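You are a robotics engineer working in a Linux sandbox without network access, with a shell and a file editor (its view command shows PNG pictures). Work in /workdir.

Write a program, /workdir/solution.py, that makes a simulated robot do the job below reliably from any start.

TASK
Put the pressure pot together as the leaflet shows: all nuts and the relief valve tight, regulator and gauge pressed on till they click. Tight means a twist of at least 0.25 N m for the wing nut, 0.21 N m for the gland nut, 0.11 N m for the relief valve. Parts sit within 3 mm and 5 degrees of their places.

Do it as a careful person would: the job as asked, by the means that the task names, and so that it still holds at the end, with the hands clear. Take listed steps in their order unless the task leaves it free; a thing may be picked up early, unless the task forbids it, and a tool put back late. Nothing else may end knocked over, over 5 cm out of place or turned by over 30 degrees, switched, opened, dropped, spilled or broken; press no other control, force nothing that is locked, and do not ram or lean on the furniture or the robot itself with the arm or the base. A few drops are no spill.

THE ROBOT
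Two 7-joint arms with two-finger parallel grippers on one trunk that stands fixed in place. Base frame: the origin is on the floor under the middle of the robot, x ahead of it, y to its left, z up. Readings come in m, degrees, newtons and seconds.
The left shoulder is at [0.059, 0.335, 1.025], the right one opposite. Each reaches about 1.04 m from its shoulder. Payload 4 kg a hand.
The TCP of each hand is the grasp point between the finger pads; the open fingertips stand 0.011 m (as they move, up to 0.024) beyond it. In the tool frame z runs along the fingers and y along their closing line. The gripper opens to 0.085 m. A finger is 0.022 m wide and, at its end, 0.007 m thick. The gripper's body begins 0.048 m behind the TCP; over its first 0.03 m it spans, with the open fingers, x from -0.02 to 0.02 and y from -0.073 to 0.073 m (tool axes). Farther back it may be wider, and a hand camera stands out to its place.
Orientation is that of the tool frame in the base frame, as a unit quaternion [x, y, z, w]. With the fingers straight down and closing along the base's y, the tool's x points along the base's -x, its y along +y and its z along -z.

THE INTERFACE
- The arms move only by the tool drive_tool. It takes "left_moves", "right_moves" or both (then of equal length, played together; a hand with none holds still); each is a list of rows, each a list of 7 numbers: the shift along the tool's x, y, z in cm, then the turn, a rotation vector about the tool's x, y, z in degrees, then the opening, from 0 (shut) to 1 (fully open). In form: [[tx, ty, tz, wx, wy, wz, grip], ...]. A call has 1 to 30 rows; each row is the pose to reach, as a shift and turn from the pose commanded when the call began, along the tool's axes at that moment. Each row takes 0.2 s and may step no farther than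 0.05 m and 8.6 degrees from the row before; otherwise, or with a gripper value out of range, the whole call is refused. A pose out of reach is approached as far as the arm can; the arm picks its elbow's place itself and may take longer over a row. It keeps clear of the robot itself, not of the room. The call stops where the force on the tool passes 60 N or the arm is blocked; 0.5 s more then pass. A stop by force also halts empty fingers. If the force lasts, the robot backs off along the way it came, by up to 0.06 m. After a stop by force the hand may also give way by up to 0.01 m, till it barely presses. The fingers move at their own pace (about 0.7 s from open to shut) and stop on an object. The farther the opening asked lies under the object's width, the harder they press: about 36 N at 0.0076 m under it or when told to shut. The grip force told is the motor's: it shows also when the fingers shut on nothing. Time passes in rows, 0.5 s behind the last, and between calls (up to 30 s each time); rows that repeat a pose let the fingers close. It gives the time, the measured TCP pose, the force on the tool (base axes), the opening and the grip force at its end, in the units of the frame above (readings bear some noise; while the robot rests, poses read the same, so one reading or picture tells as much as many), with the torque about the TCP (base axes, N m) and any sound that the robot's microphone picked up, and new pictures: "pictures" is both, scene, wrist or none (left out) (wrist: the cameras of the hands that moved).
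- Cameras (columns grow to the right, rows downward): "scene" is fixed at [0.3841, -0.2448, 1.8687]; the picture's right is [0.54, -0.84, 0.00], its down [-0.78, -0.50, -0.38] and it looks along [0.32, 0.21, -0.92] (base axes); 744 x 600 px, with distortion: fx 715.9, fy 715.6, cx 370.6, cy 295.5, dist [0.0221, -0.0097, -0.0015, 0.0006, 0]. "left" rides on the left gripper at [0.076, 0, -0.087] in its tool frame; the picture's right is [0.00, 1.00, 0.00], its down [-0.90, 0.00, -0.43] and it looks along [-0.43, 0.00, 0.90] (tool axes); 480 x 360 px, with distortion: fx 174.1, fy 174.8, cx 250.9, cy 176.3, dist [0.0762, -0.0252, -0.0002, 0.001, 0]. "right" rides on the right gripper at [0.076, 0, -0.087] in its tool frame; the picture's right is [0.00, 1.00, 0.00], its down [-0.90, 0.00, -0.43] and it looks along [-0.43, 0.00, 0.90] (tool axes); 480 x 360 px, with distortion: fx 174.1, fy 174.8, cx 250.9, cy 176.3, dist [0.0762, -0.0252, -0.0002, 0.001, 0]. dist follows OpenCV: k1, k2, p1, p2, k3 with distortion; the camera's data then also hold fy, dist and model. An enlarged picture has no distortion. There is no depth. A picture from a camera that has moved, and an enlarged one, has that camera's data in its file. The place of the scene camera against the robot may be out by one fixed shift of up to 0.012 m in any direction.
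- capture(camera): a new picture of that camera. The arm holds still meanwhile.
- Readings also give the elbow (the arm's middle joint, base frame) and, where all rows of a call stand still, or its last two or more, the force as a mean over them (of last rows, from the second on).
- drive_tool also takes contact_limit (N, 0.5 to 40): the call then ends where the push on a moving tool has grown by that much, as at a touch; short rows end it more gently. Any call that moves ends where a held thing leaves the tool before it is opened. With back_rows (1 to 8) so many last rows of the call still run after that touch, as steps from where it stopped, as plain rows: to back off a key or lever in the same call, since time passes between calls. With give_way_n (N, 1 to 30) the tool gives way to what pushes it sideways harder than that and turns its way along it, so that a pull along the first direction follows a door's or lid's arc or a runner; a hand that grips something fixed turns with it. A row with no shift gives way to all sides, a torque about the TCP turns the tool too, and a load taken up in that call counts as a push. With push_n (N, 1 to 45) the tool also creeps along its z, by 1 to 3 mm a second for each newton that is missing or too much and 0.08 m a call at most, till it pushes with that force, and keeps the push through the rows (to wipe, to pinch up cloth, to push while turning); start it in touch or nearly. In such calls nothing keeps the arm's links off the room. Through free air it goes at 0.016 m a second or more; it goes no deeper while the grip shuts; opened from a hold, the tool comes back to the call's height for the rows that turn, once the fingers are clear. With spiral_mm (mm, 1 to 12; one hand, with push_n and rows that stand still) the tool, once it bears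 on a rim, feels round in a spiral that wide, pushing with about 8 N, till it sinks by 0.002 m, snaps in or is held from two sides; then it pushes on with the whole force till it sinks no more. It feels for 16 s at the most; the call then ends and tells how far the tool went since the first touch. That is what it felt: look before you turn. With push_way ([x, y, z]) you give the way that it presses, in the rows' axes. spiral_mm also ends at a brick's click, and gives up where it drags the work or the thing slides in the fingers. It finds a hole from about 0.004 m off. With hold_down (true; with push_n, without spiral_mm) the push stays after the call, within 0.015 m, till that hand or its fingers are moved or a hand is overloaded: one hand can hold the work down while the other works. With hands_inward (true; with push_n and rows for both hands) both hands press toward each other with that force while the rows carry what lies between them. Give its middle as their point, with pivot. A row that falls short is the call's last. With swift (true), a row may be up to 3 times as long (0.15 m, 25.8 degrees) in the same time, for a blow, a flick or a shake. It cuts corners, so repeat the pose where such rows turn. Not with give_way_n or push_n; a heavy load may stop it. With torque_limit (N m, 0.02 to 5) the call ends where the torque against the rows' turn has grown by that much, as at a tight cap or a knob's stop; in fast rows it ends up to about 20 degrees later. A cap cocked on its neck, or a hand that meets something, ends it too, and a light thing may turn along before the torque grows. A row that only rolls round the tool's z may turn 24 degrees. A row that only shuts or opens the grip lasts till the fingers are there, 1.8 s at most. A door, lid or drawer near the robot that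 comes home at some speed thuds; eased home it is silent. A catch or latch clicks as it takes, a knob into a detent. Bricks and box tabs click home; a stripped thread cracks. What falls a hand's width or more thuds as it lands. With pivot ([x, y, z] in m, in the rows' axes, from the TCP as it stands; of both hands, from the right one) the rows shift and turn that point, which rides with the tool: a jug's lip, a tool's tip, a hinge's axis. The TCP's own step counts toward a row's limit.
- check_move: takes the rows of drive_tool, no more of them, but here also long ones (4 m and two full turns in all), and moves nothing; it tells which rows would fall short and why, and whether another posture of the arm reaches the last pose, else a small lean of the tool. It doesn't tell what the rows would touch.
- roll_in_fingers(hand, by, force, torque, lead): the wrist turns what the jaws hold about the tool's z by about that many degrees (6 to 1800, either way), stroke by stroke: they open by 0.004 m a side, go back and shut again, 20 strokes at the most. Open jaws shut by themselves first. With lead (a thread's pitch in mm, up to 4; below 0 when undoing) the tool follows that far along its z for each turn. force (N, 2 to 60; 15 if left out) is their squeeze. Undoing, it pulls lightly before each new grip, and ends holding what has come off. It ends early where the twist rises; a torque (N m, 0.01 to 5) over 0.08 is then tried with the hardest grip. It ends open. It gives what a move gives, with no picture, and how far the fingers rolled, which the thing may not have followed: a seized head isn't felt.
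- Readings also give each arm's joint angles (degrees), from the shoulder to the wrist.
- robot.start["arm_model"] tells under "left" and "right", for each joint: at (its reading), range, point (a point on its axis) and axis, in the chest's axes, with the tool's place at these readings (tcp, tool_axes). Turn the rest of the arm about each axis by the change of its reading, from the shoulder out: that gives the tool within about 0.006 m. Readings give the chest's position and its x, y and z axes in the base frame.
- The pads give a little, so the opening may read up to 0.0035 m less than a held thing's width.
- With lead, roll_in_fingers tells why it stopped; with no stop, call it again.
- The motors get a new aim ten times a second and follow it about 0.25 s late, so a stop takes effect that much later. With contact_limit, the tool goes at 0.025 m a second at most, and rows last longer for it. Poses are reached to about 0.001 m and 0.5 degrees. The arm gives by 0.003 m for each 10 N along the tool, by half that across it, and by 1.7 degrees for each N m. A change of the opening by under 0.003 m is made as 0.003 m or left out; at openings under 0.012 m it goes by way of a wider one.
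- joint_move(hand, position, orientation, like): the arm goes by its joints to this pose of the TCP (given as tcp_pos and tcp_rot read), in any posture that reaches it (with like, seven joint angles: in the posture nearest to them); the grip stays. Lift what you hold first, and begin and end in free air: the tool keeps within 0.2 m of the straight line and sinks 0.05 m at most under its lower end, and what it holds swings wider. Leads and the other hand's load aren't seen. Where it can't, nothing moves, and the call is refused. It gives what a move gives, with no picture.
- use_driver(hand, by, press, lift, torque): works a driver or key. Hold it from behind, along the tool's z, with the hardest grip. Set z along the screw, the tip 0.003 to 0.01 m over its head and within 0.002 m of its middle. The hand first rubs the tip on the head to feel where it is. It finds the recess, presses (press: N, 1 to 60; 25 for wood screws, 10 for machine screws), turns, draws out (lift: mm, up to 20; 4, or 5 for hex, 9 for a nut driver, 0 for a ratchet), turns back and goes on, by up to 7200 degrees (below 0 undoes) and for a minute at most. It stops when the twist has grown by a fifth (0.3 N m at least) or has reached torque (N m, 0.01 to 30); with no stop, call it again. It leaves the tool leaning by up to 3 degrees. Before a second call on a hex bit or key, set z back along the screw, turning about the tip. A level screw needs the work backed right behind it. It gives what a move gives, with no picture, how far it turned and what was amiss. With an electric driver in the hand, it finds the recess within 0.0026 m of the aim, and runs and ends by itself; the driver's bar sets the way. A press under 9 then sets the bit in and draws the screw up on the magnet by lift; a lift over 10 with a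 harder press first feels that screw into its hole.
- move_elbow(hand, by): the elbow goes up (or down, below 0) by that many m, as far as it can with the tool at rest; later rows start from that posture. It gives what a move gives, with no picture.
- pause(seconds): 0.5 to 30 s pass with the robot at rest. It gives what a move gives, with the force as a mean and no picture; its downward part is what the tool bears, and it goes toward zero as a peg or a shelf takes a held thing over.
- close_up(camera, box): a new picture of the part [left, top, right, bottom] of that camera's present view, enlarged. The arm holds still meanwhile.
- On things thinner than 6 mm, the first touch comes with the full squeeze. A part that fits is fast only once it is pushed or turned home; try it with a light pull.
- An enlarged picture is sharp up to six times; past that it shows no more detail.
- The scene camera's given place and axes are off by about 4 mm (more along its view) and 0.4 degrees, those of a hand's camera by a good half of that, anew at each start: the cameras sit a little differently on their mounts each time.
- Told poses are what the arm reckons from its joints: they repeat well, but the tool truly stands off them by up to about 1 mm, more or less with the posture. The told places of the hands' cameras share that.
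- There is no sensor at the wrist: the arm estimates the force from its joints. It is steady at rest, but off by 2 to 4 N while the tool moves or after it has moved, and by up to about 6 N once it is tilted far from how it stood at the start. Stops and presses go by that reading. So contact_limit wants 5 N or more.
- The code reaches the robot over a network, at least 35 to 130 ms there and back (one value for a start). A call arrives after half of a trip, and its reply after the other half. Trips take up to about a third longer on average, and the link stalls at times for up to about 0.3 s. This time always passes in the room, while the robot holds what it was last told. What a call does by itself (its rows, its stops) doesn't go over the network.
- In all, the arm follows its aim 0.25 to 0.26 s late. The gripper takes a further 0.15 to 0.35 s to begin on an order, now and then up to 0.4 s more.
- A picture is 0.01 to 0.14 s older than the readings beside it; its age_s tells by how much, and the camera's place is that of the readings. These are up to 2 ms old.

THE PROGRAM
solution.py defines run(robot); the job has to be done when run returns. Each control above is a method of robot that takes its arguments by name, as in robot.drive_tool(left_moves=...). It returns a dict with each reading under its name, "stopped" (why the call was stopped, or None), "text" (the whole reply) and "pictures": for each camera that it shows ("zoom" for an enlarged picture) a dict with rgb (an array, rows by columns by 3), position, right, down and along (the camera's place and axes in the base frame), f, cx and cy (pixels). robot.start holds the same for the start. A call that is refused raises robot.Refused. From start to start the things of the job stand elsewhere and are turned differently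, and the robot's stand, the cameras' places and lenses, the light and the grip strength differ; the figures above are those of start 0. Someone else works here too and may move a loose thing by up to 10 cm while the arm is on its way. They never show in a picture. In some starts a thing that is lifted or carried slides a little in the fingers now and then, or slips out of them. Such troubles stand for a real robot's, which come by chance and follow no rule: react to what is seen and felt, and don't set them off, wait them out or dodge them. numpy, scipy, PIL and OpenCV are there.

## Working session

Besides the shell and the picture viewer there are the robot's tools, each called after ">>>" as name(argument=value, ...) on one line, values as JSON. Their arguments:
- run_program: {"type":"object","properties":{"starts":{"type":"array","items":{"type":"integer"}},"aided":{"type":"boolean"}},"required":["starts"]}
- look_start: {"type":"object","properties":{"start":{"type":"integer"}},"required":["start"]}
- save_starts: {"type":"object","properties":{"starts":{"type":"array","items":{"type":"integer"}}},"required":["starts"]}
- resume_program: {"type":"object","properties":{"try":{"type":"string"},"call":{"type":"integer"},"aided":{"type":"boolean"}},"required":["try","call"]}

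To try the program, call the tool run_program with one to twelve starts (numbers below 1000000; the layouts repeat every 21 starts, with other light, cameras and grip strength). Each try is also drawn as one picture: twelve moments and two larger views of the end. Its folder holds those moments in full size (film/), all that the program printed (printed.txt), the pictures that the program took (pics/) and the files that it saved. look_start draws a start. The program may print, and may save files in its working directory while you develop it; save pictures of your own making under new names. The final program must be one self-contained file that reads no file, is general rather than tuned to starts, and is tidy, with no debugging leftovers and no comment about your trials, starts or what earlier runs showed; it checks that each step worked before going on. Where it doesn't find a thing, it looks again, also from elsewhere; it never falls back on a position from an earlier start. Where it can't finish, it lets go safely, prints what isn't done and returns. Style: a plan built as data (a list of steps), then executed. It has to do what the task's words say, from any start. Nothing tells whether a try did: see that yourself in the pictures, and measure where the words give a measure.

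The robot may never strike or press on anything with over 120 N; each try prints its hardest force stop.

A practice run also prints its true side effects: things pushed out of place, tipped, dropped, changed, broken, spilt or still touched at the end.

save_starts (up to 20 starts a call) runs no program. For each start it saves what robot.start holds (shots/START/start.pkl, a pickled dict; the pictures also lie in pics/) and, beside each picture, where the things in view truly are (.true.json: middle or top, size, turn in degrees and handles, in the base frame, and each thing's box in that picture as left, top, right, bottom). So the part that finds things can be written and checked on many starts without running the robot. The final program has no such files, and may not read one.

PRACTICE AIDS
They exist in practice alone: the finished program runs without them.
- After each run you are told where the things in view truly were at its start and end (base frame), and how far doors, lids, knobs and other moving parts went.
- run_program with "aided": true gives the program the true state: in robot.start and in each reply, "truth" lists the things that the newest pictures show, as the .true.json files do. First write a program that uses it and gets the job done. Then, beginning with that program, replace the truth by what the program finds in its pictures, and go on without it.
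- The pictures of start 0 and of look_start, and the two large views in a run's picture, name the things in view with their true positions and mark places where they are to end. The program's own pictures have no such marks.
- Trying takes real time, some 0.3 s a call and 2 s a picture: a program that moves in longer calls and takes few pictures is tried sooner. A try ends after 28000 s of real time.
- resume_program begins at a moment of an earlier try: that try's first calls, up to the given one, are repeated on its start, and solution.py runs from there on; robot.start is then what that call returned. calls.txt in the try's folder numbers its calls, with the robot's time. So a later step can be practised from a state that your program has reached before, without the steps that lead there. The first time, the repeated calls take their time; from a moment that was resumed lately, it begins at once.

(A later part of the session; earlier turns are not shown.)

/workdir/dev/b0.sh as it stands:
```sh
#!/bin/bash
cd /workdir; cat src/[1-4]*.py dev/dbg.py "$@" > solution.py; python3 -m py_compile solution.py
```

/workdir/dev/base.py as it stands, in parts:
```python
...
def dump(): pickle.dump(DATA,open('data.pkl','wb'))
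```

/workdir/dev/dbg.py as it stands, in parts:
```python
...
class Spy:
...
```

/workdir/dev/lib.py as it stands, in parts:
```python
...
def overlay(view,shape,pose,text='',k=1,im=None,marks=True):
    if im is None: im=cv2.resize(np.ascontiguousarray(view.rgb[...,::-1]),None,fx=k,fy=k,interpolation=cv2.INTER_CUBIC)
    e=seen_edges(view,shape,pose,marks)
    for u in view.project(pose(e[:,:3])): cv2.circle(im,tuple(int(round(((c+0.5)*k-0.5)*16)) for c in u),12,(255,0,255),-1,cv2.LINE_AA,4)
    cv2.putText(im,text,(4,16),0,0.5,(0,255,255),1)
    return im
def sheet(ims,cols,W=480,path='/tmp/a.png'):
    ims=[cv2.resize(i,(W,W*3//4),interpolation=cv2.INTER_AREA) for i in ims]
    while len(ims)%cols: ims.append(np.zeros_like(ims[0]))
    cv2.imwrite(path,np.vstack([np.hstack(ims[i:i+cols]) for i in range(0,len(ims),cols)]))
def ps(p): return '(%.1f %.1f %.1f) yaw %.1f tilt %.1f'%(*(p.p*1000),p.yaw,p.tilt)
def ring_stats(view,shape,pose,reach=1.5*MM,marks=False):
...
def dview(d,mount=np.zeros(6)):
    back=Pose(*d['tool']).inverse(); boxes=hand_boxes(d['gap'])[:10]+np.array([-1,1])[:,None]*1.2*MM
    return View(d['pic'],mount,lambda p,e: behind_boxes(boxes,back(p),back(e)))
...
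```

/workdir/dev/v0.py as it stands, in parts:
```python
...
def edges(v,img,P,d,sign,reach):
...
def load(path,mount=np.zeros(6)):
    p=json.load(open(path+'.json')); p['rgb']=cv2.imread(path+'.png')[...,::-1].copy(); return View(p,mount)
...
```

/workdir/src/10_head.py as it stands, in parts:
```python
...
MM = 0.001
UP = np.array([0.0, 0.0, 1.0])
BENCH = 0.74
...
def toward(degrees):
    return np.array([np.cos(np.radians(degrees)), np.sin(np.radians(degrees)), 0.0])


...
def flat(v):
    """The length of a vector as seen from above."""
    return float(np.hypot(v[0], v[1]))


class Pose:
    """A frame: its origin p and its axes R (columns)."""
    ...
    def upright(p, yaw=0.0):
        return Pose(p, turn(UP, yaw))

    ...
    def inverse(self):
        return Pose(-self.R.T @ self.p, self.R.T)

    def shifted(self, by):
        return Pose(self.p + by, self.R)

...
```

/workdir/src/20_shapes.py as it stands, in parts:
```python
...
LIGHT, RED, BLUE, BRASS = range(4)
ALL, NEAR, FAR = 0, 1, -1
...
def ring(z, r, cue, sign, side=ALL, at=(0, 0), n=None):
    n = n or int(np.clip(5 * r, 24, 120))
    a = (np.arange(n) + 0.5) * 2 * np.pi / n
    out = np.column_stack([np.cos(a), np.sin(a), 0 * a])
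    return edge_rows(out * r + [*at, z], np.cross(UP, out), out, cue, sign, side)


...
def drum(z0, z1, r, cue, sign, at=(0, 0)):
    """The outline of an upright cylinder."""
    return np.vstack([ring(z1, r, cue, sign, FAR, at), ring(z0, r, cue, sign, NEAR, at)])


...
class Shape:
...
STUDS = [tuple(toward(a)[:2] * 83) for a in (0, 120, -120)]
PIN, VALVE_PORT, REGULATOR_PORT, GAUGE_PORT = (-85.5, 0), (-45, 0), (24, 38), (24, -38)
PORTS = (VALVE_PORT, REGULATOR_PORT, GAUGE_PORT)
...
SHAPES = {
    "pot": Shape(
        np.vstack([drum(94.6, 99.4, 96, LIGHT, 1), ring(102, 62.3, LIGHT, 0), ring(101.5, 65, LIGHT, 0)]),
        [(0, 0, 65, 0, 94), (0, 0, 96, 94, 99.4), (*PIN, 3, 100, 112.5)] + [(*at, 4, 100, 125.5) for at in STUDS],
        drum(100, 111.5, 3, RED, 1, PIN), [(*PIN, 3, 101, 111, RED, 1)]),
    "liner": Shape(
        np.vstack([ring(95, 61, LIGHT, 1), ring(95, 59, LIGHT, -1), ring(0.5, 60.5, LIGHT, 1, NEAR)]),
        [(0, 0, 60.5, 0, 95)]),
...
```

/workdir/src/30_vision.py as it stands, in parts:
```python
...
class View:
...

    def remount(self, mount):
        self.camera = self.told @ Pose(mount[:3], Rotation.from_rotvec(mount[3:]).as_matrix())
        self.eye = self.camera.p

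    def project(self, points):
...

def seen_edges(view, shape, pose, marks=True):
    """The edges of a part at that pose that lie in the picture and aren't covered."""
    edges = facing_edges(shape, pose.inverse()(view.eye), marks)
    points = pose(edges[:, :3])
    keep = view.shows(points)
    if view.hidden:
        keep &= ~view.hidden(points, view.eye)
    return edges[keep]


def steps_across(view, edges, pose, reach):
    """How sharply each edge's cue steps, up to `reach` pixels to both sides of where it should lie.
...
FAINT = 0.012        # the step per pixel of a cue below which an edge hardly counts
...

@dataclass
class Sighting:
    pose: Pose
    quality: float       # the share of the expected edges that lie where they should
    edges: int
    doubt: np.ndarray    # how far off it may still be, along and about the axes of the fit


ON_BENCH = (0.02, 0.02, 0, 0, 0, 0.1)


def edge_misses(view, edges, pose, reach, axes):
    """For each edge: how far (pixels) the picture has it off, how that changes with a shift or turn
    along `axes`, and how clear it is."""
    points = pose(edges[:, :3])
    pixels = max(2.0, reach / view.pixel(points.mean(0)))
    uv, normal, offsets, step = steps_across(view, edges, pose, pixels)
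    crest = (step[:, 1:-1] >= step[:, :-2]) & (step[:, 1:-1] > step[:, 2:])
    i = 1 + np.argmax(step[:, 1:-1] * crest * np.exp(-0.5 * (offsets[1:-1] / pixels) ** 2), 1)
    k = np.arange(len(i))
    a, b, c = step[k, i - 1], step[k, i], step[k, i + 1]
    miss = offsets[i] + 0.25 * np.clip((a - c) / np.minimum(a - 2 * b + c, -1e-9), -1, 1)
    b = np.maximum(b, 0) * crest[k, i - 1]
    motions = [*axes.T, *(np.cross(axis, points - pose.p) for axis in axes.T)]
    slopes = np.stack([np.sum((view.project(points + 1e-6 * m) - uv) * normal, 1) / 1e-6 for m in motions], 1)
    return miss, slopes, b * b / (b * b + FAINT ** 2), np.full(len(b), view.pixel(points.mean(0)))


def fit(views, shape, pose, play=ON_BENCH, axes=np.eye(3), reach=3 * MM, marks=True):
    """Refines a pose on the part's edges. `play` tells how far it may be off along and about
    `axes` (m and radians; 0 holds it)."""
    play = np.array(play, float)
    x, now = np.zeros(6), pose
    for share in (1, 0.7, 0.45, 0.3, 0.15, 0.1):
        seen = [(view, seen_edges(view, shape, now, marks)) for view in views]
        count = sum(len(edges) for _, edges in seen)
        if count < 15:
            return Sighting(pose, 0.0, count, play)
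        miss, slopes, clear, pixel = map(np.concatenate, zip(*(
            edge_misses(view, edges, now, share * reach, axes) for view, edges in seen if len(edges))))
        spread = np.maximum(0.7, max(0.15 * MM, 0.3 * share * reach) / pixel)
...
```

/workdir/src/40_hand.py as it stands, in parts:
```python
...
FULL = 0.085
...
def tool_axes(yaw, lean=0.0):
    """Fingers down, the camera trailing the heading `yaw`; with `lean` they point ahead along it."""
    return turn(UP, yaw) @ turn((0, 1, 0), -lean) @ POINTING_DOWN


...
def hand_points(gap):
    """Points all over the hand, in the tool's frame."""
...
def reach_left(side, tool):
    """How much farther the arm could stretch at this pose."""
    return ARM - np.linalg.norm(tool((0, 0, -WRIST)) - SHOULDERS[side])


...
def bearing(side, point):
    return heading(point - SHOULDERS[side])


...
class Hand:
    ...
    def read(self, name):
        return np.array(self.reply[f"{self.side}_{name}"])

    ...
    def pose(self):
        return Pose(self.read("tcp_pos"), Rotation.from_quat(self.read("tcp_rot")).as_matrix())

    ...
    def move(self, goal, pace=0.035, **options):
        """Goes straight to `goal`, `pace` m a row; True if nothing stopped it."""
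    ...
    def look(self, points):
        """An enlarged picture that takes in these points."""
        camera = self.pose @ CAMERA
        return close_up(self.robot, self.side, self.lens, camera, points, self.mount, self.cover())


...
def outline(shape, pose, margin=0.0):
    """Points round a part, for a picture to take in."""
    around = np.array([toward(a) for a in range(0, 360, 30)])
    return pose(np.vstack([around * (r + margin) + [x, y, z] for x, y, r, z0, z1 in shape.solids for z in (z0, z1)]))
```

```bash
cd /workdir && python3 - <<'E'
s=open('src/30_vision.py').read()
i=s.index('@dataclass\nclass Sighting')
s=s[:i]+'''@dataclass
class Sighting:
    pose: Pose
    quality: float       # the share of the expected edges that lie where they should
    edges: int
    doubt: np.ndarray    # how far off it may still be, along and about the axes of the fit


ON_BENCH = (0.02, 0.02, 0.001, 0, 0, 0.1)


def edge_misses(view, edges, pose, reach, axes):
    """For each edge: how far (pixels) the picture has it off; how that changes as the part moves
    along and about `axes` and the camera on its mount; how clear it is; and a pixel's width."""
    points = pose(edges[:, :3])
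    pixel = view.pixel(points.mean(0))
    pixels = max(2.0, reach / pixel)
    uv, normal, offsets, step = steps_across(view, edges, pose, pixels)
    crest = (step[:, 1:-1] >= step[:, :-2]) & (step[:, 1:-1] > step[:, 2:])
    i = 1 + np.argmax(step[:, 1:-1] * crest * np.exp(-0.5 * (offsets[1:-1] / pixels) ** 2), 1)
    k = np.arange(len(i))
    a, b, c = step[k, i - 1], step[k, i], step[k, i + 1]
    miss = offsets[i] + 0.25 * np.clip((a - c) / np.minimum(a - 2 * b + c, -1e-9), -1, 1)
    b = np.maximum(b, 0) * crest[k, i - 1]
    pull = np.stack([np.sum((view.project(points + 1e-6 * e) - uv) * normal, 1) / 1e-6 for e in np.eye(3)], 1)
    slopes = np.hstack([pull @ axes, np.cross(points - pose.p, pull) @ axes,
                        -pull @ view.camera.R, -np.cross(points - view.eye, pull) @ view.camera.R])
    return miss, slopes, b * b / (b * b + FAINT ** 2), np.full(len(b), pixel)


def fit(views, shape, pose, play=ON_BENCH, axes=np.eye(3), reach=3 * MM, mount_play=None):
    """Refines a pose on the part's edges. `play` tells how far it may be off along and about
    `axes` (m and radians; 0 holds it). With `mount_play` it refines the views' mount as well."""
    play = np.r_[play, mount_play or np.zeros(6)]
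    x, now = np.zeros(12), pose
    for share in (1, 0.7, 0.45, 0.3, 0.15, 0.1):
        seen = [(view, seen_edges(view, shape, now)) for view in views]
        count = sum(len(edges) for _, edges in seen)
        if count < 15:
            return Sighting(pose, 0.0, count, play[:6])
        miss, slopes, clear, pixel = map(np.concatenate, zip(*(
            edge_misses(view, edges, now, share * reach, axes) for view, edges in seen if len(edges))))
        spread = np.maximum(0.7, max(0.15 * MM, 0.3 * share * reach) / pixel)
        slopes, left = slopes * play, miss
        for _ in range(4):
            weight = 0.16 * clear / (spread ** 2 + left ** 2)
            stiffness = slopes.T @ (slopes * weight[:, None]) + np.eye(12)
            dx = np.linalg.solve(stiffness, slopes.T @ (weight * miss) - x)
            left = miss - slopes @ dx
        x = x + dx
        shift, swing, mount = np.split(x * play, (3, 6))
        now = Pose(pose.p + axes @ shift, Rotation.from_rotvec(axes @ swing).as_matrix() @ pose.R)
        for view in views if mount_play else []:
            view.remount(mount)
    quality = float(np.mean(clear * np.exp(-0.125 * (left / np.minimum(spread, 1.2)) ** 2)))
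    return Sighting(now, quality, count, (np.sqrt(np.diag(np.linalg.inv(stiffness))) * play)[:6])
'''
s=s.replace("""    def remount(self, mount):
""","""    def remount(self, mount):
        self.mount = mount
""")
s=s.replace("def seen_edges(view, shape, pose, marks=True):","def seen_edges(view, shape, pose):").replace("pose.inverse()(view.eye), marks)","pose.inverse()(view.eye))")
open('src/30_vision.py','w').write(s)
s=open('src/20_shapes.py').read()
s=s.replace("= (-85.5, 0),","= (-86.4, 0),")
a=s.index('    "pot": Shape('); b=s.index('    "liner": Shape(')
s=s[:a]+'''    "pot": Shape(
        np.vstack([ring(100, 95.05, LIGHT, 1, FAR, n=160), ring(94.5, 95.7, LIGHT, 1, NEAR)]),
        [(0, 0, 65, 0, 94), (0, 0, 95, 94, 100), (*PIN, 3, 100, 111.3)] + [(*at, 4, 100, 123) for at in STUDS],
        np.vstack([drum(100, 111.3, 3, RED, 1, PIN)] + [ring(125.5, 2.95, LIGHT, 1, at=at) for at in STUDS]),
        [(*PIN, 3, 101, 110.5, RED, 1)]),
'''+s[b:]
open('src/20_shapes.py','w').write(s)
s=open('dev/lib.py').read()
s=s.replace("seen_edges(view,shape,pose,marks)","seen_edges(view,shape,pose)")
open('dev/lib.py','w').write(s)
E
cat > /tmp/s.py <<'E'
exec(open('/workdir/dev/lib.py').read())
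D=pickle.load(open('runs/011_start5/data.pkl','rb'))
for side in ('right','left'):
  for sel in ([0,1,2,3,4,5],[0,2,3,5],[0,3,4],[1,3,4]):
    V=[dview(d) for d in D if d['side']==side and d['k']==0]; V=[V[i] for i in sel]
    t=time.time(); r=fit(V,SHAPES['pot'],Pose.upright((0.596,-0.014,BENCH),2),play=(.02,.02,0,0,0,.1),reach=8*MM,mount_play=(.003,)*3+(.005,)*3); print(side,sel,ps(r.pose),'%.2f'%r.quality,V[0].mount*1000,round(time.time()-t,2))
E
python3 /tmp/s.py
```

```text
right [0, 1, 2, 3, 4, 5] (594.9 -15.6 740.0) yaw 1.1 tilt 0.0 0.95 [-1.6549  0.6687 -3.9106  1.1883 -2.985  -0.9628] 0.2
right [0, 2, 3, 5] (594.9 -15.5 740.0) yaw 1.1 tilt 0.0 0.96 [-1.5062  0.7095 -3.9141  1.1285 -3.1454 -1.1871] 0.11
right [0, 3, 4] (594.8 -15.4 740.0) yaw 1.1 tilt 0.0 0.95 [-1.5915  0.4464 -3.9729  0.0186 -3.2698 -1.0166] 0.08
right [1, 3, 4] (594.8 -15.6 740.0) yaw 1.1 tilt 0.0 0.96 [-1.5579  0.3166 -3.9664 -0.0927 -3.8303 -1.6632] 0.1
left [0, 1, 2, 3, 4, 5] (594.4 -16.2 740.0) yaw 1.0 tilt 0.0 0.95 [-0.1096  0.9956  1.404   0.6074 -0.6968 -0.3212] 0.3
left [0, 2, 3, 5] (594.4 -16.2 740.0) yaw 1.0 tilt 0.0 0.95 [-0.0314  1.07    1.4133  1.1089 -0.9541 -0.3772] 0.12
left [0, 3, 4] (594.4 -16.2 740.0) yaw 1.0 tilt 0.0 0.96 [-0.2009  0.7687  1.3296 -0.723  -0.2413 -0.0287] 0.09
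left [1, 3, 4] (594.4 -16.2 740.0) yaw 1.0 tilt 0.0 0.96 [-0.1379  0.8395  1.4047 -0.4215 -0.6194 -0.3581] 0.1
```

```bash
cd /workdir && cat >> dev/lib.py <<'E'
TN={'pot':'pressure pot','liner':'pot liner','gasket':'lid gasket','lid':'pot lid','tube':'pick-up tube','washer':'clamp washer','wing nut':'wing nut','gland nut':'gland nut','valve':'relief valve','regulator':'air regulator','gauge':'air gauge','board':'nut board','block':'fittings block'}
def layout(n):
    out={}
    for m in (n%21,n%21+21):
        for f in glob.glob('/workdir/shots/%d/pics/*.true.json'%m):
            d=json.load(open(f)); d=d if isinstance(d,list) else d['things']
            for t in d:
                k=[a for a,b in TN.items() if b==t['name']]
                if not k: continue
                p=np.array(t['centre']); p[2]=t['foot_top_z'][0]; yaw=t['yaw']+90
                if k[0]=='regulator': p-=toward(yaw+90)*0.0065
                L=out.setdefault(k[0],[])
                if all(flat(q.p-p)>0.01 for q in L): L.append(Pose.upright(p,yaw))
    return out
E
cat > /tmp/s.py <<'E'
exec(open('/workdir/dev/lib.py').read())
for n in range(21):
    L=layout(n); f=lambda k:('(%d,%d,%d)'%(*(max(L[k],key=lambda p:p.p[1]).p[:2]*1000),max(L[k],key=lambda p:p.p[1]).yaw) if k in L else '-')
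    print(n,*[k[:5]+f(k) for k in ('pot','liner','gasket','lid','board','washer','wing nut','block','gauge','tube')])
E
python3 /tmp/s.py
```

```text
0 pot(706,-14,-9) liner(755,-214,-13) gaske(812,-411,21) lid(787,264,-24) board(589,-286,7) washe(554,-224,7) wing (608,-218,7) block(569,260,0) gauge(568,150,0) tube(569,380,0)
1 pot(672,-10,15) liner(815,-222,-1) gaske(789,-395,-7) lid(779,258,2) board(597,-276,9) washe(557,-217,9) wing (612,-207,9) block- gauge(611,199,-4) tube(626,429,-4)
2 pot(684,-13,9) liner(776,-209,-3) gaske(811,-389,-9) lid(774,227,10) board- washe(555,-216,-8) wing (609,-224,-8) block(569,269,-13) gauge(543,162,-13) tube(598,385,-13)
3 pot(680,2,4) liner(784,-181,-1) gaske(773,-396,1) lid(773,281,-15) board(615,-252,5) washe(581,-189,5) wing (636,-185,5) block(581,304,-3) gauge(575,194,-3) tube(587,424,-3)
4 pot(679,-15,6) liner(783,-222,0) gaske(793,-406,-2) lid(768,297,7) board(614,-263,-1) washe(587,-198,-1) wing (642,-198,-1) block(560,301,9) gauge(577,192,9) tube(542,419,9)
5 pot(672,-11,1) liner(763,-197,-5) gaske(779,-389,-4) lid(826,274,2) board(604,-265,-4) washe(580,-198,-4) wing (635,-202,-4) block(620,317,-8) gauge(604,208,-8) tube(637,436,-8)
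6 pot(692,-7,-2) liner(755,-208,10) gaske(768,-389,-9) lid(775,247,21) board- washe(527,-220,6) wing (582,-214,6) block(581,300,8) gauge(597,191,8) tube(564,419,8)
7 pot(755,26,-8) liner(746,-209,-1) gaske(766,-397,-17) lid(780,272,-5) board(569,-232,-9) washe(552,-163,-9) wing (607,-172,-9) block(597,312,-7) gauge(583,203,-7) tube(613,431,-7)
8 pot(743,-23,3) liner(768,-204,3) gaske(787,-411,23) lid(747,299,-3) board(557,-232,2) washe(527,-168,2) wing (582,-166,2) block(574,176,-2) gauge(569,66,-2) tube(579,296,-2)
9 pot(694,-22,-7) liner(809,-222,-1) gaske(773,-397,-6) lid(770,244,-1) board(593,-258,-12) washe(579,-189,-12) wing (633,-200,-12) block(576,257,3) gauge(582,148,3) tube(569,377,3)
10 pot(753,31,7) liner(754,-217,0) gaske(797,-394,-4) lid(763,289,-1) board(608,-260,2) washe(577,-196,2) wing (632,-194,2) block(543,213,-1) gauge(540,103,-1) tube(546,333,-1)
11 pot(674,-8,9) liner(768,-219,-3) gaske(770,-380,0) lid(771,297,23) board- washe(579,-218,5) wing (634,-213,5) block(560,275,-4) gauge(552,165,-4) tube(567,395,-4)
12 pot(744,-10,13) liner(716,-213,-9) gaske(764,-394,9) lid(768,259,4) board(563,-281,6) washe(528,-219,6) wing (583,-213,6) block(550,246,-2) gauge(547,136,-2) tube(554,366,-2)
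13 pot(748,-4,6) liner(784,-206,-27) gaske(722,-424,-2) lid(762,254,-4) board(567,-249,-2) washe(542,-183,-2) wing (597,-186,-2) block(569,208,-3) gauge(564,98,-3) tube(575,328,-3)
14 pot(761,20,13) liner(796,-203,-25) gaske(761,-416,-18) lid(766,270,17) board- washe(554,-191,-4) wing (609,-196,-4) block(580,300,-3) gauge(574,190,-3) tube(587,420,-3)
15 pot(680,-6,-6) liner(746,-206,-9) gaske(757,-421,-29) lid(753,296,7) board(573,-262,5) washe(540,-199,5) wing (595,-195,5) block- gauge(558,155,-6) tube(583,384,-6)
16 pot(714,-23,-5) liner(743,-218,3) gaske(758,-423,17) lid(799,267,-1) board(580,-252,-6) washe(559,-184,-6) wing (614,-190,-6) block(590,252,9) gauge(607,143,9) tube(570,370,9)
17 pot(764,17,-3) liner(869,-199,15) gaske(748,-393,3) lid(764,289,-13) board(579,-261,7) washe(543,-200,7) wing (598,-193,7) block- gauge(583,146,0) tube(584,376,0)
18 pot(680,-18,8) liner(755,-213,5) gaske(827,-379,5) lid(826,257,5) board(592,-274,6) washe(558,-212,6) wing (612,-207,6) block- gauge(655,210,15) tube(595,432,15)
19 pot(763,-16,-10) liner(765,-219,3) gaske(806,-386,4) lid(757,216,-3) board- washe(587,-193,2) wing (642,-191,2) block(595,310,-5) gauge(586,201,-5) tube(604,430,-5)
20 pot(695,-3,8) liner(818,-215,-3) gaske(817,-414,12) lid(762,263,10) board- washe(551,-207,2) wing (606,-205,2) block(589,309,2) gauge(592,199,2) tube(585,429,2)
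```

```bash
cd /workdir && cat > src/45_world.py <<'E'


# ---------------------------------------------------------------- what stands on the bench

@dataclass(eq=False)
class Part:
    kind: str
    pose: Pose = None            # where it was last seen
    seat: Pose = None            # where it sits in the pot's frame, once it is fitted

    @property
    def shape(self):
        return SHAPES[self.kind]


def cylinders(shape, pose):
    """Upright cylinders (x, y, r, z0, z1) that hold a part at that pose."""
    x, y, r, z0, z1 = shape.solids.T
    low, high = pose(np.column_stack([x, y, z0])), pose(np.column_stack([x, y, z1]))
    rim = r * np.sin(np.radians(pose.tilt))
    return np.column_stack([(low + high)[:, :2] / 2, r + np.hypot(*(high - low)[:, :2].T) / 2,
                            np.minimum(low[:, 2], high[:, 2]) - rim, np.maximum(low[:, 2], high[:, 2]) + rim])


def clearance(points, obstacles):
    """The least distance from these points to upright cylinders; below 0 inside."""
    middle = points.mean(0)
    near = np.hypot(*(obstacles[:, :2] - middle[:2]).T) - obstacles[:, 2] < np.ptp(points[:, :2], axis=0).max() + 0.03
    if not near.any():
        return 0.03
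    x, y, r, z0, z1 = obstacles[near].T[:, :, None]
    side = np.hypot(points[:, 0] - x, points[:, 1] - y) - r
    ends = np.maximum(z0 - points[:, 2], points[:, 2] - z1)
    return float(min(0.03, np.where((side > 0) & (ends > 0), np.hypot(side, ends), np.maximum(side, ends)).min()))
E
cat > dev/x1.py <<'E'

TN={'pot':'pressure pot','liner':'pot liner','gasket':'lid gasket','lid':'pot lid','tube':'pick-up tube','washer':'clamp washer','wing nut':'wing nut','gland nut':'gland nut','valve':'relief valve','regulator':'air regulator','gauge':'air gauge'}
def truth(robot,name,i=0):
    t=robot.truth[TN[name]][i]; p=np.array(t['centre']); p[2]=t['foot_top_z'][0]; yaw=t['yaw']+90
    if name=='regulator': p-=toward(yaw+90)*0.0065
    return Pose.upright(p,yaw)
def ball(p,r): return p+np.vstack([np.eye(3),-np.eye(3)])*r
E
cat > /tmp/x3.py <<'E'
def run(robot):
    robot=Spy(robot); R=Hand(robot,'right'); L=Hand(robot,'left'); data=[]
    R.opening=FULL; R.move(Pose((0.45,-0.35,1.05),tool_axes(180))); robot.capture(camera='scene')
    T={k:truth(robot,k) for k in ('pot','liner','gasket','lid','gland nut','valve','regulator','gauge')}
    T['tube']=Pose((0.637,0.436,0.748)); T['washer']=Pose((0.576,-0.263,0.756)); T['wing nut']=Pose.upright((0.631,-0.267,0.748),-4)
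    obst=np.vstack([cylinders(SHAPES[k],p) for k,p in T.items()]); HP=hand_points(FULL)
    for h,names in ((R,['washer','wing nut']),(L,['gauge','regulator','valve','gland nut','tube'])):
        for i,sp in enumerate((300,180,60)):
            for k in names[::1 if i%2==0 else -1]:
                p=T[k]; Rh=tool_axes(bearing(h.side,p.p)+sp); top=p.p+UP*SHAPES[k].height
                up=Pose(np.r_[top[:2],0.96],Rh)
                h.move(Pose(np.r_[h.pose.p[:2],0.96],h.pose.R)); h.move(up)
                for d,off in ((0.10,0.07),(0.02,0)):
                    g=Pose(top+UP*d-Rh[:,0]*off,Rh)
                    while min(clearance(g.shifted(UP*e)(HP),obst) for e in (0,0.02,0.05,0.08,0.12))<0.006: g=g.shifted(UP*0.01)
                    if reach_left(h.side,g)<0.003: continue
                    z=h.pose.p[2]
                    if off: h.move(Pose(np.r_[g.p[:2],max(z,g.p[2])],Rh))
                    else: h.move(Pose(np.r_[h.pose.p[:2],0.96],Rh)); h.move(up)
                    h.move(g)
                    h.look(outline(SHAPES[k],p,0.005)); data.append(dict(side=h.side,k=k,pic=robot.last,tool=(h.pose.p,h.pose.R),gap=h.gap,p=p.p,yaw=p.yaw))
        h.move(Pose(np.r_[h.pose.p[:2],0.98],h.pose.R)); h.move(Pose((0.35,-0.45 if h is R else 0.45,1.05),tool_axes(180)))
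    pickle.dump(data,open('data.pkl','wb'))
E
dev/b0.sh dev/x1.py /tmp/x3.py
```

```text
(no output)
```

>>> resume_program(try="009_start5", call=44, aided=true)

```text
start 5: the program ran to its end; ended at 329 s after 198 calls; force stops 0; side effects: none; picture: runs/012_start5/film.png
truly, at the start (base frame, m): pressure pot middle [0.672, -0.011, 0.803], turned -89.0 degrees; pot liner middle [0.763, -0.197, 0.787], turned -95.0 degrees; lid gasket middle [0.779, -0.389, 0.754], turned -94.0 degrees; pot lid middle [0.826, 0.274, 0.757], turned -88.0 degrees; pick-up tube middle [0.637, 0.436, 0.824], turned -98.0 degrees; clamp washer middle [0.58, -0.198, 0.758], turned -94.0 degrees; clamp washer middle [0.576, -0.263, 0.758], turned -94.0 degrees; clamp washer middle [0.571, -0.328, 0.758], turned -94.0 degrees; wing nut middle [0.635, -0.202, 0.758], turned -94.0 degrees; wing nut middle [0.631, -0.267, 0.758], turned -94.0 degrees; wing nut middle [0.626, -0.332, 0.758], turned -94.0 degrees; gland nut middle [0.628, 0.373, 0.756], turned -98.0 degrees; relief valve middle [0.621, 0.322, 0.766], turned -98.0 degrees; air regulator middle [0.614, 0.274, 0.777], turned -98.0 degrees; air gauge middle [0.604, 0.208, 0.766], turned -98.0 degrees; fittings block middle [0.62, 0.317, 0.762], turned -98.0 degrees
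truly, at the end (base frame, m): pressure pot middle [0.594, -0.016, 0.803], turned -89.0 degrees; pot liner middle [0.763, -0.197, 0.787], turned -95.0 degrees; lid gasket middle [0.779, -0.389, 0.754], turned -94.0 degrees; pot lid middle [0.826, 0.274, 0.757], turned -88.0 degrees; pick-up tube middle [0.637, 0.436, 0.824], turned -98.0 degrees; clamp washer middle [0.58, -0.198, 0.758], turned -94.0 degrees; clamp washer middle [0.576, -0.263, 0.758], turned -94.0 degrees; clamp washer middle [0.571, -0.328, 0.758], turned -94.0 degrees; wing nut middle [0.635, -0.202, 0.758], turned -94.0 degrees; wing nut middle [0.631, -0.267, 0.758], turned -94.0 degrees; wing nut middle [0.626, -0.332, 0.758], turned -94.0 degrees; gland nut middle [0.628, 0.373, 0.756], turned -98.0 degrees; relief valve middle [0.621, 0.322, 0.766], turned -98.0 degrees; air regulator middle [0.614, 0.274, 0.777], turned -98.0 degrees; air gauge middle [0.604, 0.208, 0.766], turned -98.0 degrees; fittings block middle [0.62, 0.317, 0.762], turned -98.0 degrees
```

```bash
cd /workdir && cat >> dev/lib.py <<'E'
M5=dict(right=np.array([-1.6549,0.6687,-3.9106,1.1883,-2.985,-0.9628])*MM,left=np.array([-0.1096,0.9956,1.404,0.6074,-0.6968,-0.3212])*MM)
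E
cat > /tmp/s.py <<'E'
exec(open('/workdir/dev/lib.py').read())
D=pickle.load(open('runs/012_start5/data.pkl','rb'))
ims=[]
for k in sys.argv[1].split(','):
    ds=[d for d in D if d['k']==k]; V=[dview(d,M5[d['side']]) for d in ds]; sh=SHAPES[k]
    r=fit(V,sh,Pose.upright(ds[0]['p'],ds[0]['yaw']),play=(.02,.02,.002,0,0,.1)); print(k,ps(r.pose),'q%.2f'%r.quality)
    for v in V:
        a=fit([v],sh,r.pose,play=(.02,.02,0,0,0,.1)); b=fit([v],sh,r.pose,play=(.02,.02,.003,0,0,.1))
        print('  ',np.round((a.pose.p-r.pose.p)*1000,2),np.round((b.pose.p-r.pose.p)*1000,2),'%.1f q%.2f'%(a.pose.yaw,a.quality),ring_stats(v,sh,a.pose,1*MM) if len(sys.argv)>2 else '')
        im=overlay(v,sh,r.pose,k,k=2); c=v.project(r.pose.p+UP*(sh.height-min(sh.height/2,0.015)))*2; s=int(max(sh.radius,min(sh.height*0.5,0.02))*1.35/v.pixel(r.pose.p+UP*sh.height)*2)
        im=cv2.getRectSubPix(im,(2*s*4//3,2*s),tuple(c)); ims.append(im)
    while len(ims)%6: ims.append(np.zeros((3,4,3),np.uint8))
sheet(ims,6,W=320)
E
python3 /tmp/s.py "washer,wing nut,gauge,regulator,valve,gland nut,tube"
```

```text
washer (576.1 -263.0 756.3) yaw 0.0 tilt 0.0 q0.67
   [ 0.28 -0.15  0.  ] [ 0.31 -0.16 -1.26] 0.0 q0.95 
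   [0.37 0.4  0.  ] [ 0.9  -0.33 -1.27] 0.0 q0.84 
   [-0.13 -0.09  0.  ] [-0.14 -0.11 -1.16] 0.0 q0.96 
   [-0.01 -0.18  0.  ] [-0.91 -0.36 -1.4 ] 0.0 q0.84 
   [-0.03  0.33  0.  ] [-0.03  0.35 -0.83] 0.0 q0.97 
   [-0.39  0.45  0.  ] [-0.04  1.35 -1.67] 0.0 q0.87 
wing nut (631.0 -266.8 748.2) yaw -3.8 tilt 0.0 q0.67
   [ 0.48 -0.23  0.  ] [ 0.62 -0.12 -3.88] -4.0 q0.76 
   [0.2  0.35 0.  ] [ 0.71 -0.32 -1.23] -3.4 q0.74 
   [-0.02 -0.41  0.  ] [-0.09 -0.37 -3.26] -3.9 q0.81 
   [-0.04 -0.02  0.  ] [-1.45 -0.23 -2.12] -4.0 q0.79 
   [ 0.03 -0.02  0.  ] [ 0.06  0.14 -4.01] -3.8 q0.79 
   [-0.55  0.33  0.  ] [-0.13  1.31 -1.64] -3.9 q0.70 
gauge (604.5 208.0 748.8) yaw -8.8 tilt 0.0 q0.78
   [ 0.24 -0.15  0.  ] [ 0.23 -0.13 -1.13] -8.6 q0.93 
   [-0.09 -0.17  0.  ] [ 0.   -0.45 -0.45] -8.6 q0.80 
   [-0.1   0.04  0.  ] [-0.08  0.04 -0.96] -8.7 q0.95 
   [-0.04  0.11  0.  ] [-0.49  0.2  -0.88] -9.0 q0.77 
   [0.11 0.04 0.  ] [ 0.1   0.03 -1.28] -8.2 q0.92 
   [-0.09  0.31  0.  ] [ 0.23  0.65 -0.74] -8.1 q0.76 
regulator (612.8 267.3 747.9) yaw -11.4 tilt 0.0 q0.52
   [-0.14  0.27  0.  ] [-0.12  0.15 -0.73] -11.8 q0.62 
   [ 0.68 -1.25  0.  ] [ 0.92 -2.05 -1.93] -8.6 q0.58 
   [ 0.3 -0.1  0. ] [-0.02 -0.03 -2.21] -10.4 q0.65 
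   [-1.4   0.09  0.  ] [-2.24  0.28 -2.14] -9.9 q0.63 
   [-0.17 -0.19  0.  ] [-0.18 -0.19 -0.29] -11.7 q0.68 
   [1.09 1.32 0.  ] [ 1.45  1.81 -1.48] -11.1 q0.66 
valve (621.1 321.7 748.8) yaw -8.0 tilt 0.0 q0.72
   [-0.01 -0.08  0.  ] [-0.01 -0.08 -0.06] -8.0 q0.98 
   [ 0.12 -0.09  0.  ] [ 0.47 -0.72 -1.5 ] -8.0 q0.68 
   [-0.13 -0.11  0.  ] [-0.11 -0.11  0.78] -8.0 q0.97 
   [-0.15  0.1   0.  ] [-0.99  0.11 -1.49] -8.0 q0.64 
   [0.1  0.18 0.  ] [0.1  0.16 0.99] -8.0 q0.96 
   [0.35 0.37 0.  ] [ 0.67  0.98 -1.62] -8.0 q0.69 
gland nut (628.4 373.3 748.9) yaw -8.0 tilt 0.0 q0.71
   [ 0.22 -0.35  0.  ] [ 0.22 -0.36 -0.28] -8.0 q0.91 
   [0.14 0.25 0.  ] [-0.02  0.48  0.5 ] -8.0 q0.83 
   [-0.48  0.08  0.  ] [-0.48  0.08 -0.36] -8.0 q0.92 
   [0.15 0.12 0.  ] [0.94 0.16 2.43] -8.0 q0.70 
   [-0.11 -0.    0.  ] [-0.11 -0.   -0.51] -8.0 q0.92 
   [ 0.07 -0.01  0.  ] [-0.17 -0.48  0.99] -8.0 q0.75 
tube (637.3 435.6 748.8) yaw -0.0 tilt 0.0 q0.72
   [ 0.28 -0.36  0.  ] [ 0.3  -0.39 -1.25] -0.0 q0.88 
   [-0.07 -0.04  0.  ] [ 0.02 -0.14 -0.22] -0.0 q0.91 
   [-0.14 -0.17  0.  ] [-0.17 -0.17 -1.22] -0.0 q0.92 
   [-0.08  0.14  0.  ] [-0.32  0.1  -0.41] -0.0 q0.90 
   [0.16 0.28 0.  ] [ 0.17  0.3  -1.09] -0.0 q0.94 
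   [ 0.33 -0.09  0.  ] [ 0.46  0.24 -0.59] -0.0 q0.85 
```

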